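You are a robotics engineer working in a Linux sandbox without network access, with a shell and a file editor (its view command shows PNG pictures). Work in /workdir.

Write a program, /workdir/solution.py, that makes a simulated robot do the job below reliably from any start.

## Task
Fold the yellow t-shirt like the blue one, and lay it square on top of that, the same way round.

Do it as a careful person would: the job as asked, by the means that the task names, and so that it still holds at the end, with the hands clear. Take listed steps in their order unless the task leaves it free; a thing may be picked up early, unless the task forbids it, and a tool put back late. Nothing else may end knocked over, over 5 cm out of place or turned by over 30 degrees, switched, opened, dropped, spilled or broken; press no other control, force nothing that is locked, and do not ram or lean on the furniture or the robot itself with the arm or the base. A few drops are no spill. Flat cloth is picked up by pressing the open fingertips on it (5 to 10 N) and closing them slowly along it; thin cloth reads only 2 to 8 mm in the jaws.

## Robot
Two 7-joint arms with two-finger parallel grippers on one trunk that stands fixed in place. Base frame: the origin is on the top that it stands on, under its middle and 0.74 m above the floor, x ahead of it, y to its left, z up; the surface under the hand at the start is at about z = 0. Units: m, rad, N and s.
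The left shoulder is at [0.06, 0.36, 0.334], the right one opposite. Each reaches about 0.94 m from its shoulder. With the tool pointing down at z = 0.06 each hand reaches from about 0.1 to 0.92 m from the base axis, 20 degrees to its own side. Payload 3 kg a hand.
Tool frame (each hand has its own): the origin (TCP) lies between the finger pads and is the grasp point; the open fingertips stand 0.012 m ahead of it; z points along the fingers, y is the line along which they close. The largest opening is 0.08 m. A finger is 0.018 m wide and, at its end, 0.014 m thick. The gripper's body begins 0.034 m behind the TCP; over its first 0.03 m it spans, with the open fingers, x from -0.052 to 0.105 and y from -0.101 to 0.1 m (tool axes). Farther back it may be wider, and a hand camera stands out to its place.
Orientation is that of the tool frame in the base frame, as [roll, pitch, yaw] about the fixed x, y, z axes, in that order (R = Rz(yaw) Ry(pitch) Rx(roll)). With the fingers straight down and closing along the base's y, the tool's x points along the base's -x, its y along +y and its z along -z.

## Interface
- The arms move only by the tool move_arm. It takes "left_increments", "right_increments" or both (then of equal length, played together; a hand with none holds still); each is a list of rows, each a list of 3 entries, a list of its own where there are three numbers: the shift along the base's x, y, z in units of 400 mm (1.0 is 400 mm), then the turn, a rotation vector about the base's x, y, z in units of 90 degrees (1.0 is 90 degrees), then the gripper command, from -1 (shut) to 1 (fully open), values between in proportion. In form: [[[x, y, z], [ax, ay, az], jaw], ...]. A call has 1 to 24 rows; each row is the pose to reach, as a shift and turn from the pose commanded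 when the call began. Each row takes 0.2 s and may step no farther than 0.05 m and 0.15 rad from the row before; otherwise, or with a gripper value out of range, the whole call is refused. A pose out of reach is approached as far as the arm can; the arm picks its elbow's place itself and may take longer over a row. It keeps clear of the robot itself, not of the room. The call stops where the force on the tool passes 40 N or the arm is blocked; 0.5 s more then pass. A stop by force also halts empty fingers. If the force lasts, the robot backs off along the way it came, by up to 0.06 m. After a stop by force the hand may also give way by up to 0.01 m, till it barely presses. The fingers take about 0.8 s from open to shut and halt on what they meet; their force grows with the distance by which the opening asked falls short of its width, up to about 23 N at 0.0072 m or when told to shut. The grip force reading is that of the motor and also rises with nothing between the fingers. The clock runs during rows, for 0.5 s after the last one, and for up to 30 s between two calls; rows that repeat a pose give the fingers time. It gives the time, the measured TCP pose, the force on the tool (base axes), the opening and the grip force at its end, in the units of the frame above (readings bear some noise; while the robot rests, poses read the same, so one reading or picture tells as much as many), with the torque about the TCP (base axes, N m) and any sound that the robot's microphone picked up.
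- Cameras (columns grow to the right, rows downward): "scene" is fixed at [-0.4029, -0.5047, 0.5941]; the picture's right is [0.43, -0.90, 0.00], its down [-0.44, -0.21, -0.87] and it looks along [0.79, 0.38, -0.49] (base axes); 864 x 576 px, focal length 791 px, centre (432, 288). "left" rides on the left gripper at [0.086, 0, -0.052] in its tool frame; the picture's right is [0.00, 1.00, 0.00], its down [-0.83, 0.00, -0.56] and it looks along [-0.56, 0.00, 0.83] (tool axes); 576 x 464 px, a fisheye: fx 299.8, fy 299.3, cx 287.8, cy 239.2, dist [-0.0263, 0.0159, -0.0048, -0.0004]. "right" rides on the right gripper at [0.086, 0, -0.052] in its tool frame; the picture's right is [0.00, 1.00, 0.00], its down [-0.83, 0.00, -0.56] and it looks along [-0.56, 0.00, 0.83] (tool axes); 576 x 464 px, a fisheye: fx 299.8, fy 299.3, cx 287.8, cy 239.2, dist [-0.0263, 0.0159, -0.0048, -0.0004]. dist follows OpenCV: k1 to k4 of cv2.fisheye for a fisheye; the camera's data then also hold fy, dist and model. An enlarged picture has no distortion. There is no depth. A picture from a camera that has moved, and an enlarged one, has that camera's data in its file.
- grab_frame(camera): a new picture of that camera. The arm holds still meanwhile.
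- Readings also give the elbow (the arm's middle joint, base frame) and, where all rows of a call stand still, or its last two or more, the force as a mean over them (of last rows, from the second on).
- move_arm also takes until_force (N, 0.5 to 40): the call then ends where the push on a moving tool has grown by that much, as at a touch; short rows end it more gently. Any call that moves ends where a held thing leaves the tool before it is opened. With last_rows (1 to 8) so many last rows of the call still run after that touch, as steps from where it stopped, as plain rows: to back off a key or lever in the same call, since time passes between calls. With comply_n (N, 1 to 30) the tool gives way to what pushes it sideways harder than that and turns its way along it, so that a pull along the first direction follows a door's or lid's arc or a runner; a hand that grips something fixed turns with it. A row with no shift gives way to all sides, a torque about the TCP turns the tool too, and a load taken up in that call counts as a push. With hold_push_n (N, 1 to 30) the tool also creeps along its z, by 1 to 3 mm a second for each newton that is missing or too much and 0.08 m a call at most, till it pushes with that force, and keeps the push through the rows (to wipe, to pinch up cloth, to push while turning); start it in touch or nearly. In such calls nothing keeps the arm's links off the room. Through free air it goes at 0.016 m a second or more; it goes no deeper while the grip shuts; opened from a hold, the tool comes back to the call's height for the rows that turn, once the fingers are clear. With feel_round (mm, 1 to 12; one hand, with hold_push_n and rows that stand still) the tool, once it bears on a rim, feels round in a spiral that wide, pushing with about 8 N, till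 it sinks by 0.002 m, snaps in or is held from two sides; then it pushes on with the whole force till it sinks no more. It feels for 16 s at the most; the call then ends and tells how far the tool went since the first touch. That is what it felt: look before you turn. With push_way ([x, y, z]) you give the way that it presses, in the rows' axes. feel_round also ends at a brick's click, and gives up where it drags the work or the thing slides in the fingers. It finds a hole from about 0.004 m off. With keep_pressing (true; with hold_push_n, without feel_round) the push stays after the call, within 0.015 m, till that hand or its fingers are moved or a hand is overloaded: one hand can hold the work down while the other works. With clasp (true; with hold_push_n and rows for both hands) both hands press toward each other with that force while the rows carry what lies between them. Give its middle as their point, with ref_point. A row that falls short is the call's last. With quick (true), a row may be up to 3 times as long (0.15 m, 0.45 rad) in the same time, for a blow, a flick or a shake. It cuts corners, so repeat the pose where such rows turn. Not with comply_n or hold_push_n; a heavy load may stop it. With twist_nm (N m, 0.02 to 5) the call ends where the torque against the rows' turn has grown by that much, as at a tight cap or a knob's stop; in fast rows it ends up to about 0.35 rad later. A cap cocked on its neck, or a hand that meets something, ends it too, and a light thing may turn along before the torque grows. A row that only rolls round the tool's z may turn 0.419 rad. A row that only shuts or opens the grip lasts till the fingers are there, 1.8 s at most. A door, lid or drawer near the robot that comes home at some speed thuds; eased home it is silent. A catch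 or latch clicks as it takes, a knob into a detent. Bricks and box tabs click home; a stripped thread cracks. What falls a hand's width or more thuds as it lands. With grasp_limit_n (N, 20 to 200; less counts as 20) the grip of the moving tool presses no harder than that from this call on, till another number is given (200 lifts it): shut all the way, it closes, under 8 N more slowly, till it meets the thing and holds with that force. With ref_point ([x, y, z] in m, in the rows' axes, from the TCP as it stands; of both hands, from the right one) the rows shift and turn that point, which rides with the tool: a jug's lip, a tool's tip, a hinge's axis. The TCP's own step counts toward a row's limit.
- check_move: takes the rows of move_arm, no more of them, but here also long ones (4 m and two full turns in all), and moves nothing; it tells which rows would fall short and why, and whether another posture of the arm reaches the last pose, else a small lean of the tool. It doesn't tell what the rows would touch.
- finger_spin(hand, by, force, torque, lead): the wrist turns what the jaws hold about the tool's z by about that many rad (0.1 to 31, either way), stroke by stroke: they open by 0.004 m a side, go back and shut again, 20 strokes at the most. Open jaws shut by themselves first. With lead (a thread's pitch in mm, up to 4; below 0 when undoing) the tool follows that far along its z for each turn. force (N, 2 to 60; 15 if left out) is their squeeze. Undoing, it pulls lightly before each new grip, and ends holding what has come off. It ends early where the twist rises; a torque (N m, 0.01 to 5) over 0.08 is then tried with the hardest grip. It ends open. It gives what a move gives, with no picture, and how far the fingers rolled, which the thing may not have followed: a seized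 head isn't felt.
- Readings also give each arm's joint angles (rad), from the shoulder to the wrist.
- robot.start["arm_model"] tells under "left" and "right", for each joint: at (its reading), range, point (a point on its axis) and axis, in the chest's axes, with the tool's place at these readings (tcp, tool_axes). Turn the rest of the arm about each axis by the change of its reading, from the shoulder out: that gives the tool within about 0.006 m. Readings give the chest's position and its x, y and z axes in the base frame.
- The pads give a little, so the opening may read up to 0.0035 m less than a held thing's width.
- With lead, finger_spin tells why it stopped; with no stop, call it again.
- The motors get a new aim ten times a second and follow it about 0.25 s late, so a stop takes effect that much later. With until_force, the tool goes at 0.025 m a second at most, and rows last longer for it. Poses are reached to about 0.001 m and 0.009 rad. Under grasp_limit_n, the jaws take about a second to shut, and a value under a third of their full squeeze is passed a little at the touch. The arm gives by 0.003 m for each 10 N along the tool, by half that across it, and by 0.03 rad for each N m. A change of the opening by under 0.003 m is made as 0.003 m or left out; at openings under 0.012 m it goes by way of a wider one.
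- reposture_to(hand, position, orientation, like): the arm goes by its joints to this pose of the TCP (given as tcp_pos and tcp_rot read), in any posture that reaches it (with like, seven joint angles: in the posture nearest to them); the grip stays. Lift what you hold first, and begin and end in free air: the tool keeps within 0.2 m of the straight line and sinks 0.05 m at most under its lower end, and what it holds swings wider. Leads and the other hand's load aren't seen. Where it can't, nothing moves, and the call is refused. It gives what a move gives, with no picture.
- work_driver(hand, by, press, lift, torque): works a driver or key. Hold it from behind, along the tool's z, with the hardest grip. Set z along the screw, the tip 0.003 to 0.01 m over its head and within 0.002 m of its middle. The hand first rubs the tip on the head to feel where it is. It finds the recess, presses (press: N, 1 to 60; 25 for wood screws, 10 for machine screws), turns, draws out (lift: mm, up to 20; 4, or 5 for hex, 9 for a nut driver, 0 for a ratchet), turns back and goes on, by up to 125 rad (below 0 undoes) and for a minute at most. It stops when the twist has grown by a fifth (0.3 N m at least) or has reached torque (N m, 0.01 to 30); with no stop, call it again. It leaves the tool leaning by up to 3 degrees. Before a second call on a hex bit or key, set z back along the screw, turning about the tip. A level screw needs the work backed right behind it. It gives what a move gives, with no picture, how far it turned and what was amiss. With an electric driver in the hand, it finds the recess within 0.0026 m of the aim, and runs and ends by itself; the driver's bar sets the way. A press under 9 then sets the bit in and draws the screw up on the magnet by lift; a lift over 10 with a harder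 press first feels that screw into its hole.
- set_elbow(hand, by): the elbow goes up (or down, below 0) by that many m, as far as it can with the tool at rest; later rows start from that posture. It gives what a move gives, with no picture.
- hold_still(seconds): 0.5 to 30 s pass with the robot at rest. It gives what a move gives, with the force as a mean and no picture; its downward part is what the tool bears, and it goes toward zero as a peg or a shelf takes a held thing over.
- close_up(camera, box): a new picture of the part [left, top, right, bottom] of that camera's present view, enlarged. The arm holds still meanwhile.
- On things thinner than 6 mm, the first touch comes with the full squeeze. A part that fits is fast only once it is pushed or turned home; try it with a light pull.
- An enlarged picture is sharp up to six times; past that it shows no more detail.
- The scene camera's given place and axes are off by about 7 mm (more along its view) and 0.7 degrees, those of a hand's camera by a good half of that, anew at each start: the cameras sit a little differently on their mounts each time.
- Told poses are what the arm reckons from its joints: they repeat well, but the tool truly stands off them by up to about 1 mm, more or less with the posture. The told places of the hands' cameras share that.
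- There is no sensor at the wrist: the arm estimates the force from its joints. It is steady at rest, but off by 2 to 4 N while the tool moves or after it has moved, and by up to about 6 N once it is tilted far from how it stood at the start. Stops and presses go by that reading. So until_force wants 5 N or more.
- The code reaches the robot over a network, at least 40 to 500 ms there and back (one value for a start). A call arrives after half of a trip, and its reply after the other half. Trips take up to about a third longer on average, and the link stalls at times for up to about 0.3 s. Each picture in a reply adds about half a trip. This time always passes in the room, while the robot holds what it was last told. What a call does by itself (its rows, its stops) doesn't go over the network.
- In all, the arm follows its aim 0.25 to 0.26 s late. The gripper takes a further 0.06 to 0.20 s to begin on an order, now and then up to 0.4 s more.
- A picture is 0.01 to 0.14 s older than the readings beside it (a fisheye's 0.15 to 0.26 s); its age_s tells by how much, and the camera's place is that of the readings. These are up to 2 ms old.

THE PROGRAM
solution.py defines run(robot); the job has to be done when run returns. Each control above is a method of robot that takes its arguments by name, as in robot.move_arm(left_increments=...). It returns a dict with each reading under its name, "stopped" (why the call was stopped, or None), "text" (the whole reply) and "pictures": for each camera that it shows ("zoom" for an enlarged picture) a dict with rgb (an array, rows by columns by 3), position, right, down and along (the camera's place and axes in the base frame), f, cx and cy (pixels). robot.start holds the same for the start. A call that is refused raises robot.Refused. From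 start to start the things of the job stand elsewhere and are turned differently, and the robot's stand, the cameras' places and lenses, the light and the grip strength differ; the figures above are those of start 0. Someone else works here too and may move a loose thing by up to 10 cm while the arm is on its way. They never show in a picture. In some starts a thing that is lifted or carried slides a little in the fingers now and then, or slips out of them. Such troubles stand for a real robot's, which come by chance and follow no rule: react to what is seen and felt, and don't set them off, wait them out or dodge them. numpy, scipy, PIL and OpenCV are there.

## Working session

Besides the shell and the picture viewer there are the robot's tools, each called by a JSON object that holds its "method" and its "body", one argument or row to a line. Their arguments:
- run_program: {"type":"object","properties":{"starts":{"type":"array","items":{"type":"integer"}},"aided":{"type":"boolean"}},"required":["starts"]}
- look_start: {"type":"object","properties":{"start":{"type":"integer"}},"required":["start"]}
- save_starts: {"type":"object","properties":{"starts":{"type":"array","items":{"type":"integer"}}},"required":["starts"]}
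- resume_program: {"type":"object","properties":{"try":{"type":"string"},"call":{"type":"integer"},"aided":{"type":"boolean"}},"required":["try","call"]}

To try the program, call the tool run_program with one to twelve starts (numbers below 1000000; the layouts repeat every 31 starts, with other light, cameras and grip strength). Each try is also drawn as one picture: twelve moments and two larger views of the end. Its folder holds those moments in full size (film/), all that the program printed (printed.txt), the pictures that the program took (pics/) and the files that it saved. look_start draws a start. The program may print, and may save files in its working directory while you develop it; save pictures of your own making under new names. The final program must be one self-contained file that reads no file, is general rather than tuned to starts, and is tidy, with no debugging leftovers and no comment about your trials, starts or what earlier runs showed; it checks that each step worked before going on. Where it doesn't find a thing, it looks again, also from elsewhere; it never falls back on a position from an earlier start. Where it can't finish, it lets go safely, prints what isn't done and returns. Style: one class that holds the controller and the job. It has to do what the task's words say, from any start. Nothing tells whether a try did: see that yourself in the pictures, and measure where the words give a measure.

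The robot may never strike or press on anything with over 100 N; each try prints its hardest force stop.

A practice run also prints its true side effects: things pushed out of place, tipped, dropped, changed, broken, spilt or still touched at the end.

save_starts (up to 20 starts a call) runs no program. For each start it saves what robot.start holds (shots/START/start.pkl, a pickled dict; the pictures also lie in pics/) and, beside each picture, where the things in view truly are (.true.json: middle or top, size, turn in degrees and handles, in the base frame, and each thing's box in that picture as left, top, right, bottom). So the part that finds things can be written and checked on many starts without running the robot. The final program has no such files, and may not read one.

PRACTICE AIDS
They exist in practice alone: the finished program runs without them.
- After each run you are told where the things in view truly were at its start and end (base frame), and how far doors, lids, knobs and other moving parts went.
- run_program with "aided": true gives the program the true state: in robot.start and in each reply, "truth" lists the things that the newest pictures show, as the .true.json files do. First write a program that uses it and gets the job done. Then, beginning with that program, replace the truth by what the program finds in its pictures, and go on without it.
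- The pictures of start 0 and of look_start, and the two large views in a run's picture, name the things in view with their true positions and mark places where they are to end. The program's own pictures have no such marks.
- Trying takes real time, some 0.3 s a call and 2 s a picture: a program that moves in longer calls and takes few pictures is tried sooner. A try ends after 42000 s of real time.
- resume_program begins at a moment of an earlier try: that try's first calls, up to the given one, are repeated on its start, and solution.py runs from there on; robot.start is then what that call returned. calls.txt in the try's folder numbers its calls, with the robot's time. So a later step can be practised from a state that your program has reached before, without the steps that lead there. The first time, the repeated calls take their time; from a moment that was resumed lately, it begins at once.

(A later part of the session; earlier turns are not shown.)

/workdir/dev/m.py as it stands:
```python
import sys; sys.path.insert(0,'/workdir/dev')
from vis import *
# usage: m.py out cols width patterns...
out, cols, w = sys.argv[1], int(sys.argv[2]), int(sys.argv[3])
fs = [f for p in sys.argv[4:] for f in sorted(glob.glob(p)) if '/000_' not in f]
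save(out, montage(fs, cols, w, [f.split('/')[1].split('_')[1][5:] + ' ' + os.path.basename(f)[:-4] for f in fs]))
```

View /workdir/tmp/a.png

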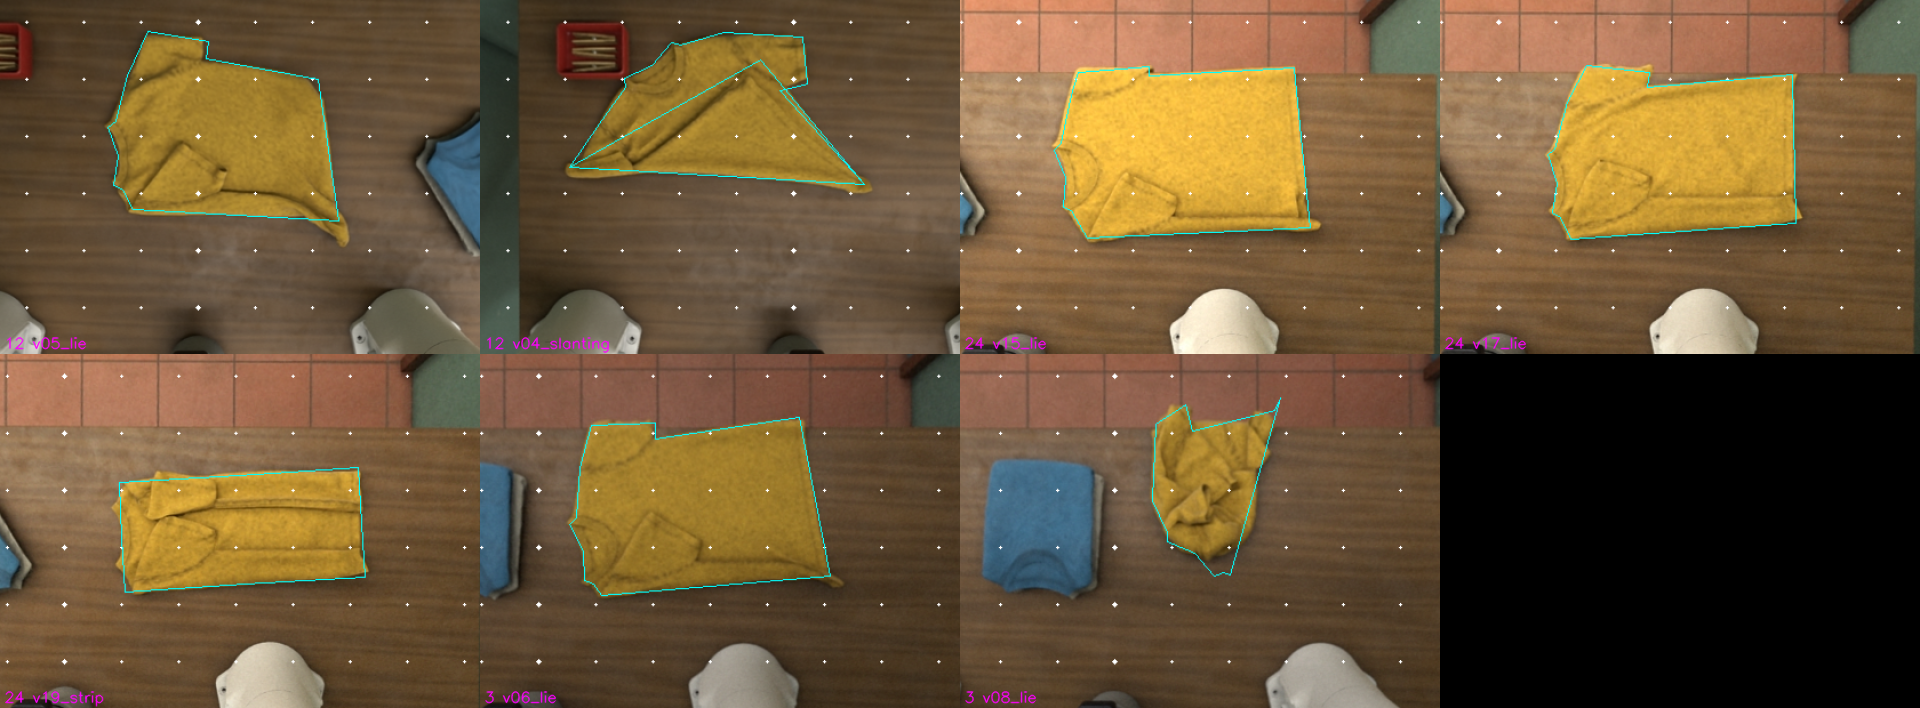

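```bash
cd /workdir && ls runs/023_start24/pics/*.png | tail -16 | tr '\n' ' '; python dev/m.py tmp/a.png 3 620 $(ls runs/023_start24/pics/*.png | tail -13 | head -11)
```

```text
runs/023_start24/pics/261_zoom.png runs/023_start24/pics/264_right.png runs/023_start24/pics/265_zoom.png runs/023_start24/pics/272_left.png runs/023_start24/pics/273_right.png runs/023_start24/pics/274_scene.png runs/023_start24/pics/277_left.png runs/023_start24/pics/278_right.png runs/023_start24/pics/279_scene.png runs/023_start24/pics/281_left.png runs/023_start24/pics/282_right.png runs/023_start24/pics/283_scene.png runs/023_start24/pics/289_left.png runs/023_start24/pics/290_zoom.png runs/023_start24/pics/292_left.png runs/023_start24/pics/293_right.png 
```

View /workdir/tmp/a.png

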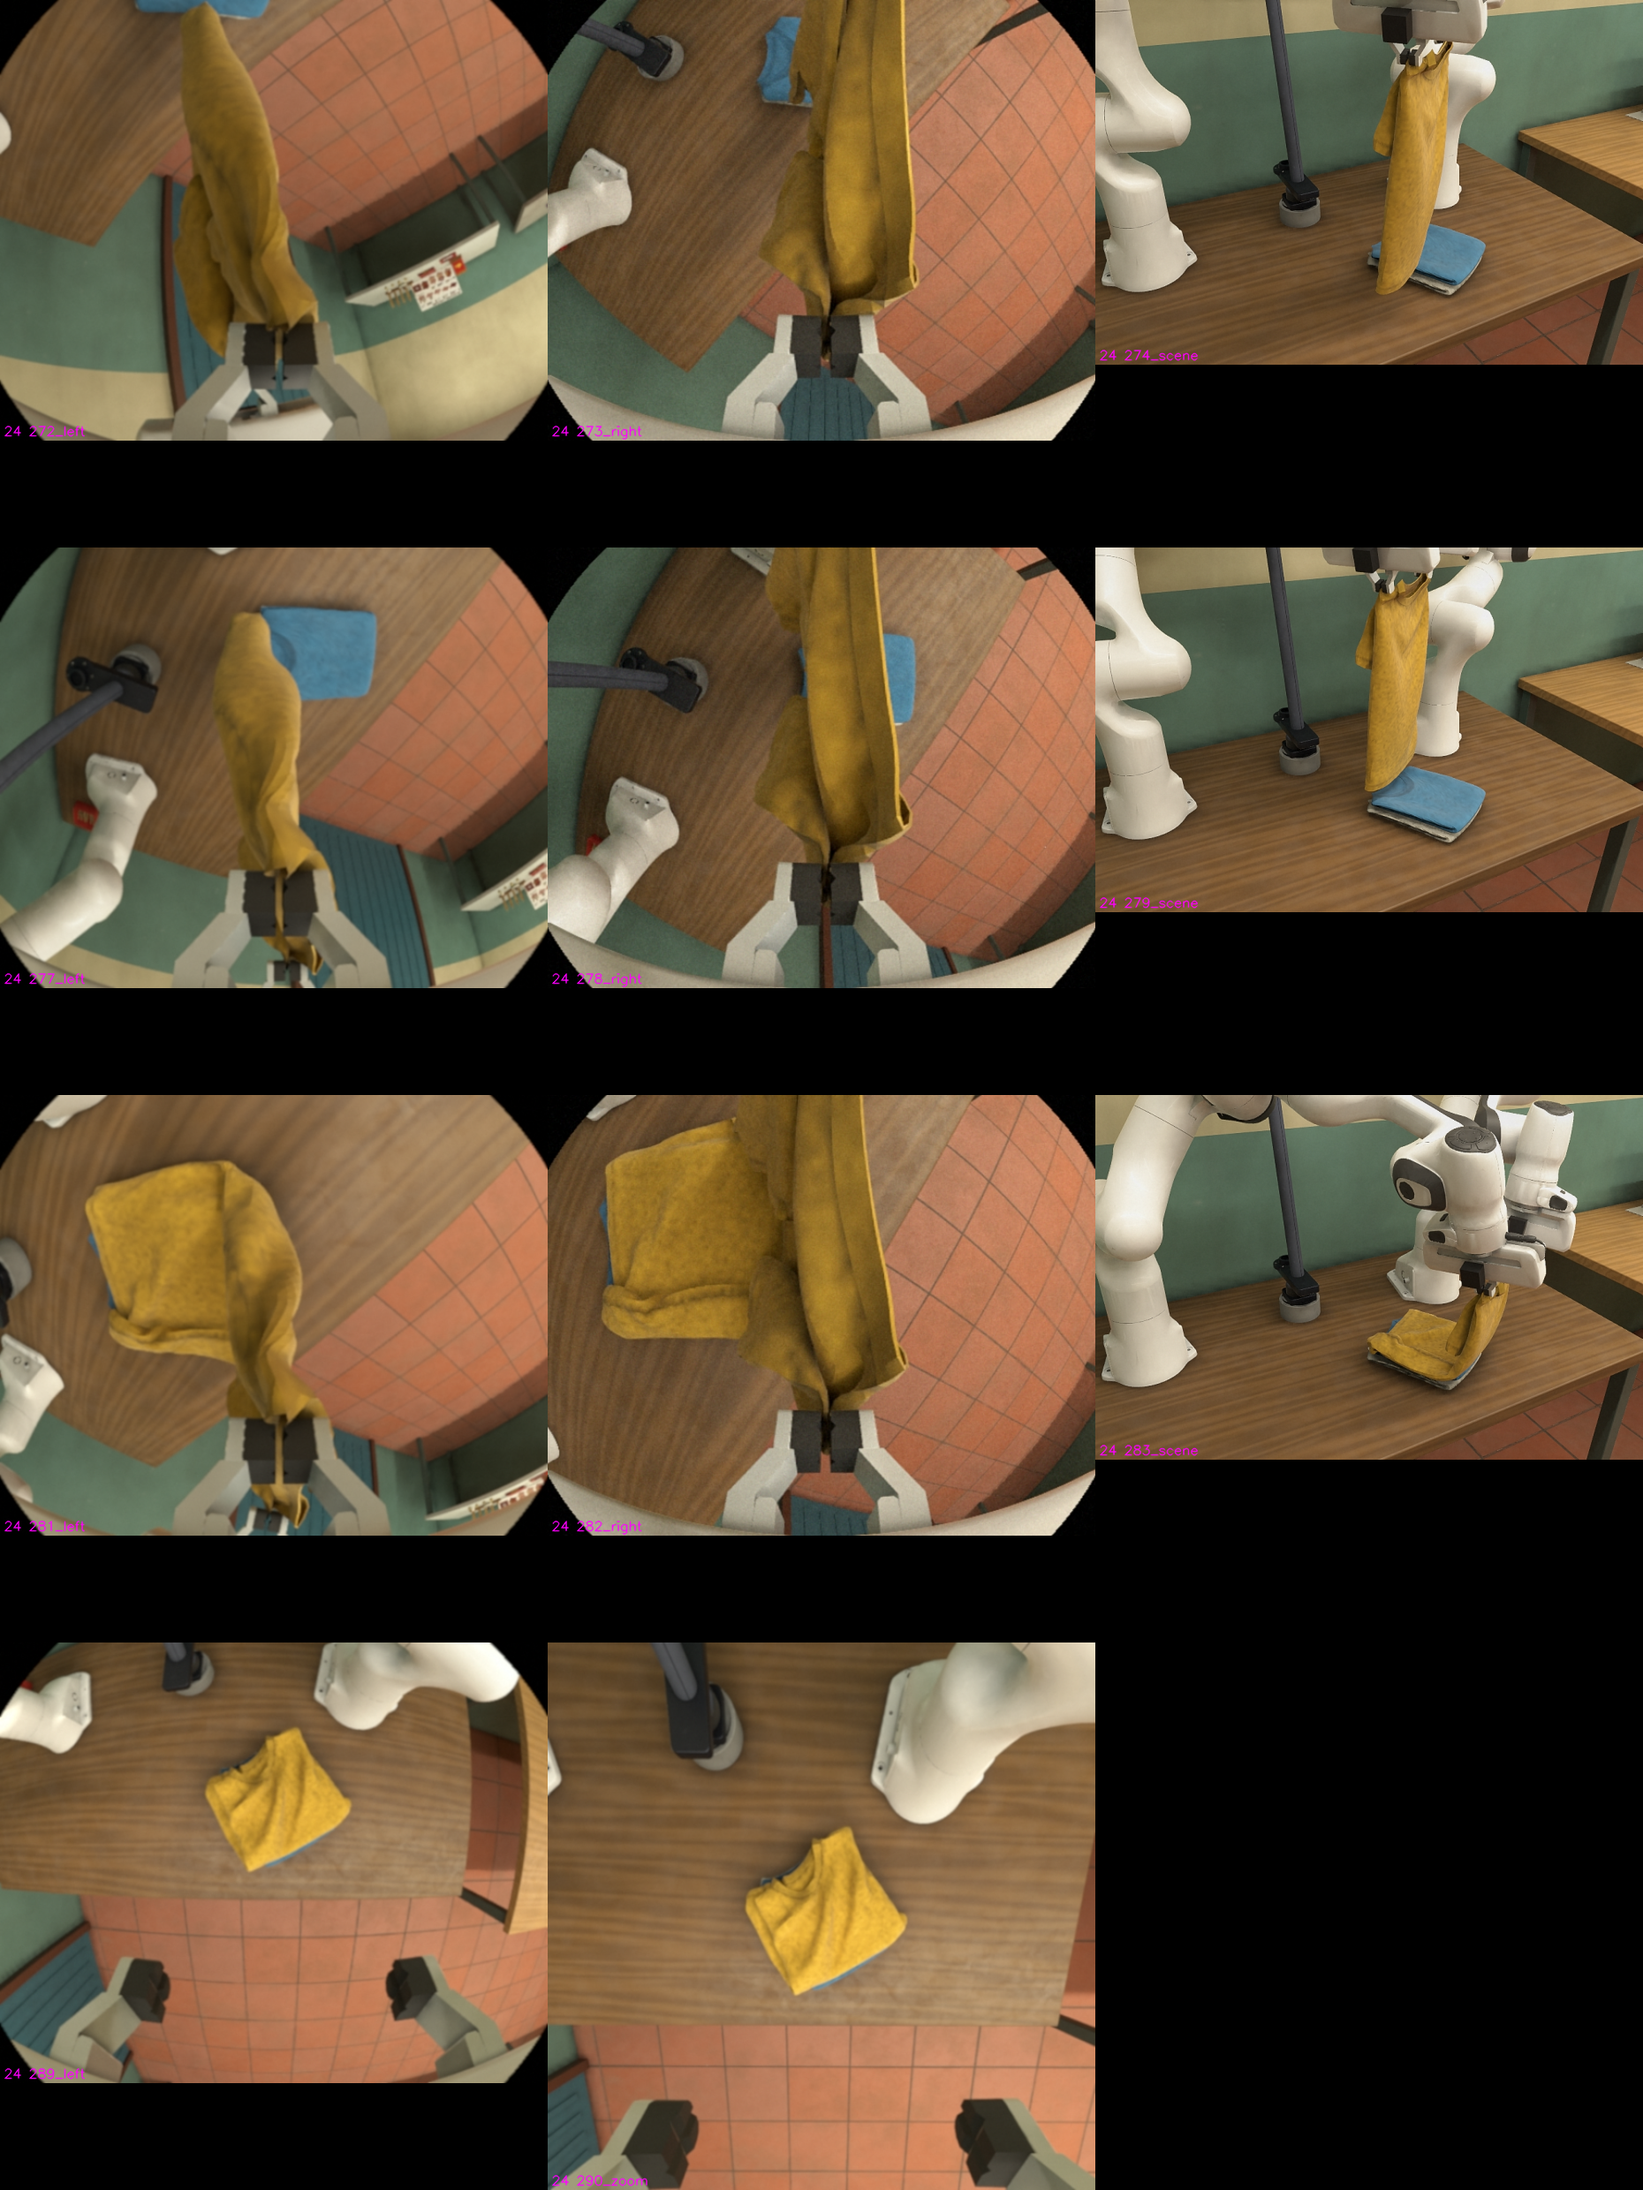

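```bash
cd /workdir && for f in runs/02[13]_start*/log.txt; do awk -v F=$f '/passed its limit/{n=$0; sub(/.*limit at /,"",n); sub(/ N.*/,"",n); hand=($0 ~ /left hand/)?"l":"r"; want=1; t=$1; next} want && / (pinched|state) l:/{s=$0; if(hand=="l"){sub(/.* l:/,"",s); sub(/ r:.*/,"",s)} else sub(/.* r:/,"",s); print F, t, n, hand, s; want=0}' $f; done | cut -c6-220; echo; grep -h "pinched" runs/02[13]_start*/log.txt | python -c "
import sys,re,numpy as np
for l in sys.stdin:
    for h in re.findall(r'([lr]):\[(.*?)\] F\[(.*?)\] w=([\d.]+) q=\[(.*?)\]',l):
        p=list(map(float,h[1].split()))
        if p[2]<0.0155:
            r=np.hypot(p[0]-.06,p[1]-(.36 if h[0]=='l' else -.36))
            if r<.42: print(h[0],round(r,2),p,h[2],h[3],h[4])
" | sort -k2 -n
```

```text
021_start0/log.txt 229.7 43 r [ 0.356 -0.472  0.013 -1.501 -0.004  0.018] F[0.3, -0.5, 11.5] w=0.003 q=[-0.4, 0.3, -0.0, 2.9, -0.1, -0.1, 1.2]
021_start0/log.txt 485.5 45 l [ 0.38   0.076  0.014 -1.383 -0.002 -0.004] F[-1.2, 0.1, 2.6] w=0.0027 q=[0.7, 0.4, 0.0, 2.6, -0.1, 0.1, -0.6]
021_start17/log.txt 437.5 59 r [ 0.409 -0.521  0.015 -1.655 -0.002  0.007] F[-0.8, 1.1, 7.2] w=0.0036 q=[-0.4, 0.4, -0.0, 2.7, 0.1, 0.1, 1.2]
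021_start28/log.txt 317.4 52 r [ 0.396 -0.397  0.015  1.437  0.016 -0.014] F[2.2, 0.5, 6.1] w=0.0082 q=[-0.0, 0.3, -0.0, 2.9, 0.1, -0.0, -1.6]
021_start8/log.txt 98.0 40 r [ 0.196 -0.106  0.014  4.632 -0.154  0.004] F[0.0, -0.9, 4.2] w=0.0044 q=[1.2, 0.3, -0.1, 2.9, -0.3, 0.1, -3.3]
021_start8/log.txt 180.6 80 r [ 0.311 -0.568  0.013 -1.521 -0.003 -0.002] F[-0.8, 0.7, 0.2] w=0.0034 q=[-0.7, 0.3, -0.0, 2.9, 0.0, -0.1, 0.8]
023_start12/log.txt 218.6 51 r [ 0.451 -0.18   0.017  1.716  0.007  0.005] F[1.2, 0.7, 7.4] w=0.0059 q=[0.3, 0.4, 0.1, 2.6, -0.2, 0.2, -1.1]
023_start13/log.txt 240.8 40 l [ 0.241  0.078  0.013  0.983 -0.002  0.001] F[-1.4, 1.2, 0.6] w=0.0031 q=[-0.9, -0.6, 2.3, 2.7, 1.5, 0.5, 0.9]
023_start24/log.txt 105.5 109 r [ 0.193 -0.122  0.014 -0.976 -0.253  0.001] F[2.2, 1.6, 1.2] w=0.004 q=[-0.7, -0.6, 2.3, 2.8, 1.2, 0.3, 1.4]
023_start24/log.txt 329.1 60 r [ 0.2   -0.095  0.013  2.343 -0.059  0.002] F[0.1, 1.2, 0.2] w=0.0035 q=[0.8, 0.3, 0.4, 2.9, 0.7, -0.1, -1.9]
023_start3/log.txt 111.9 62 r [ 0.201 -0.108  0.014  2.037  0.235  0.002] F[0.3, -1.5, -0.4] w=0.0034 q=[0.6, 0.3, 0.3, 2.8, -1.1, 0.3, -0.0]
023_start5/log.txt 140.5 40 l [ 0.195 -0.133  0.013 -0.852  0.     0.001] F[-1.1, 1.7, 0.8] w=0.0043 q=[0.9, 0.6, 0.4, 2.3, -0.6, 0.4, 0.9]
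023_start5/log.txt 212.2 40 r [ 0.194 -0.137  0.015 -1.015 -0.339 -0.004] F[0.1, -1.9, -0.1] w=0.0041 q=[-0.6, -0.6, 2.2, 2.9, 1.1, 0.4, 1.6]

r 0.26 [0.194, -0.137, 0.015, -1.015, -0.339, -0.004] 0.1, -1.9, -0.1 0.0041 -0.6, -0.6, 2.2, 2.9, 1.1, 0.4, 1.6
r 0.27 [0.193, -0.122, 0.014, -0.976, -0.253, 0.001] 2.2, 1.6, 1.2 0.004 -0.7, -0.6, 2.3, 2.8, 1.2, 0.3, 1.4
r 0.29 [0.196, -0.106, 0.014, 4.632, -0.154, 0.004] 0.0, -0.9, 4.2 0.0044 1.2, 0.3, -0.1, 2.9, -0.3, 0.1, -3.3
r 0.29 [0.201, -0.108, 0.014, 2.037, 0.235, 0.002] 0.3, -1.5, -0.4 0.0034 0.6, 0.3, 0.3, 2.8, -1.1, 0.3, -0.0
r 0.3 [0.2, -0.095, 0.013, 2.343, -0.059, 0.002] 0.1, 1.2, 0.2 0.0035 0.8, 0.3, 0.4, 2.9, 0.7, -0.1, -1.9
l 0.32 [0.291, 0.583, 0.013, 1.4, 0.064, -0.004] -3.5, 1.9, 6.0 0.0034 -0.8, 0.3, 0.1, 2.9, 0.3, 0.0, 0.4
r 0.32 [0.356, -0.472, 0.013, -1.501, -0.004, 0.018] 0.3, -0.5, 11.5 0.003 -0.4, 0.3, -0.0, 2.9, -0.1, -0.1, 1.2
r 0.33 [0.311, -0.568, 0.013, -1.521, -0.003, -0.002] -0.8, 0.7, 0.2 0.0034 -0.7, 0.3, -0.0, 2.9, 0.0, -0.1, 0.8
r 0.33 [0.316, -0.576, 0.013, -1.59, 0.091, 0.001] 1.0, 3.2, 7.4 0.0037 -1.0, 0.3, 0.2, 2.8, -0.1, 0.1, 0.9
r 0.33 [0.322, -0.568, 0.012, 1.502, 0.009, 0.001] 2.1, 1.3, 4.8 0.0034 -0.6, 0.3, 0.0, 2.9, 0.1, -0.0, -2.3
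l 0.34 [0.241, 0.078, 0.013, 0.983, -0.002, 0.001] -1.4, 1.2, 0.6 0.0031 -0.9, -0.6, 2.3, 2.7, 1.5, 0.5, 0.9
r 0.34 [0.316, -0.587, 0.013, -2.05, 0.056, 0.001] -1.8, 0.5, 10.0 0.004 -0.8, 0.3, 0.1, 2.8, 0.4, 0.0, 0.9
r 0.34 [0.396, -0.397, 0.015, 1.437, 0.016, -0.014] 2.2, 0.5, 6.1 0.0082 -0.0, 0.3, -0.0, 2.9, 0.1, -0.0, -1.6
l 0.35 [0.358, 0.536, 0.013, 1.655, 0.118, -0.002] -0.1, -0.5, 5.9 0.0035 -0.9, 0.3, 0.3, 2.8, 0.1, 0.1, 0.9
r 0.35 [0.312, -0.121, 0.013, 1.184, 0.084, -0.001] 1.4, -2.9, 4.1 0.0043 0.7, 0.3, 0.0, 2.8, -0.4, 0.1, -0.1
r 0.38 [0.378, -0.154, 0.015, 1.166, -0.005, 0.002] -3.4, -2.3, 3.6 0.0031 0.6, 0.4, -0.0, 2.7, 0.2, 0.0, -0.7
r 0.38 [0.409, -0.521, 0.015, -1.655, -0.002, 0.007] -0.8, 1.1, 7.2 0.0036 -0.4, 0.4, -0.0, 2.7, 0.1, 0.1, 1.2
r 0.39 [0.421, -0.504, 0.015, -1.472, -0.002, 0.004] 0.6, 1.6, 5.7 0.0042 -0.5, 0.4, 0.1, 2.7, -0.3, 0.1, 1.3
r 0.4 [0.357, -0.09, 0.015, 1.2, 0.0, 0.004] -1.1, -0.5, 3.1 0.0036 0.6, 0.4, 0.1, 2.7, -0.2, 0.1, -0.3
l 0.41 [0.335, 0.052, 0.014, -0.927, 0.049, 0.002] -1.7, 0.3, 4.6 0.0047 0.8, 0.4, 0.0, 2.6, -0.0, 0.2, -0.1
l 0.41 [0.448, 0.217, 0.015, 1.116, -0.002, 0.001] 0.1, -1.1, 4.9 0.0031 0.5, 0.4, -0.1, 2.6, 0.2, 0.1, 1.3
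r 0.41 [0.345, -0.07, 0.014, 1.332, 0.035, 0.004] 2.4, 1.1, 5.8 0.0047 0.5, 0.4, 0.2, 2.6, -0.5, 0.2, -0.1
r 0.41 [0.382, -0.106, 0.015, 1.199, -0.004, 0.002] -3.2, -1.5, 3.5 0.0029 0.7, 0.4, -0.0, 2.6, 0.1, 0.1, -0.6
r 0.41 [0.394, -0.12, 0.015, -1.466, -0.014, -0.002] 1.1, 0.8, 6.3 0.0048 1.1, 0.4, -0.4, 2.6, 0.7, 0.2, 1.5
r 0.42 [0.463, -0.474, 0.015, -1.474, 0.044, -0.002] 2.2, 1.8, 4.5 0.0025 -0.7, 0.4, 0.3, 2.6, -0.4, 0.2, 1.5
```

```bash
cd /workdir && python dev/m.py tmp/a.png 4 470 'runs/023_start5/v*slant*' 'runs/023_start9/v*slant*' 'runs/023_start13/v04*slant*' 'runs/023_start24/v07*slant*'; grep -h "length=\|span=\|slanting" runs/023_start{5,9,13}/log.txt | sed 's/ l:\[.*q=\[[^]]*\]//' | cut -c1-130
```

```text
  24.3   131 state length=0.352
  44.4   375 state length=0.5
  62.4   579 state span=0.452
  66.5   619 state length=0.5
  83.8   785 state span=0.409
  87.6   820 state length=0.5
 108.9   984 state span=0.511
 124.8  1068 slanting shape=[ 0.401  0.149  0.094 -0.249 -0.137  1.004 -0.068  0.305] error=0.011
 147.0  1152 state length=0.5
 165.8  1345 state length=0.5
 187.7  1532 state span=0.487
 200.2  1616 slanting shape=[ 0.398  0.133  0.102 -0.244 -0.353  1.126 -0.097  0.305] error=0.011
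 227.8  1729 slanting shape=[ 0.371  0.078  0.107 -0.105 -0.105  0.976  0.234  0.305] error=0.022
 257.9  1930 state length=0.358
 280.9  2210 state length=0.5
 303.2  2352 state span=0.504
 316.1  2428 slanting shape=[ 0.41   0.159  0.117 -0.237 -0.139  0.91  -0.042  0.306] error=0.013
  22.9   145 state length=0.334
  42.1   410 state length=0.42
  59.7   632 state length=0.408
  81.5   835 state length=0.5
 109.0  1107 state span=0.514
 122.3  1206 slanting shape=[ 0.428  0.207  0.019 -0.073  0.166  1.049  0.065  0.294] error=0.012
 144.4  1289 state length=0.5
 162.9  1487 state length=0.5
 186.2  1656 state span=0.524
 198.5  1733 slanting shape=[ 0.427  0.207  0.038 -0.094  0.19   1.16  -0.017  0.278] error=0.011
 227.3  1927 state length=0.488
 246.5  2090 state length=0.5
 266.3  2228 state span=0.442
 270.5  2262 state length=0.486
 294.7  2446 state span=0.438
 298.6  2469 state length=0.5
 319.8  2595 state span=0.478
 335.9  2678 slanting shape=[ 0.387  0.149  0.115 -0.248 -0.137  1.05  -0.161  0.317] error=0.013
  34.8   190 state length=0.404
  58.9   482 state length=0.454
  84.2   735 state span=0.445
  88.5   766 state length=0.5
 115.4   982 state span=0.495
 131.9  1072 slanting shape=[ 0.42   0.197  0.064 -0.124  0.072  1.1   -0.236  0.301] error=0.014
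 159.0  1184 state length=0.5
 185.9  1477 state length=0.5
 209.2  1637 state span=0.515
 226.9  1741 slanting shape=[ 0.405  0.171  0.055 -0.18   0.085  1.023 -0.077  0.28 ] error=0.006
 247.5  1826 state length=0.5
 277.2  2080 state span=0.536
 296.9  2171 slanting shape=[ 0.439  0.141  0.085 -0.223 -0.2    1.045  0.04   0.281] error=0.009
 331.7  2289 state span=0.43
 351.2  2364 slanting shape=[ 0.32   0.106  0.075 -0.002 -0.271  0.829  0.31   0.261] error=0.082
```

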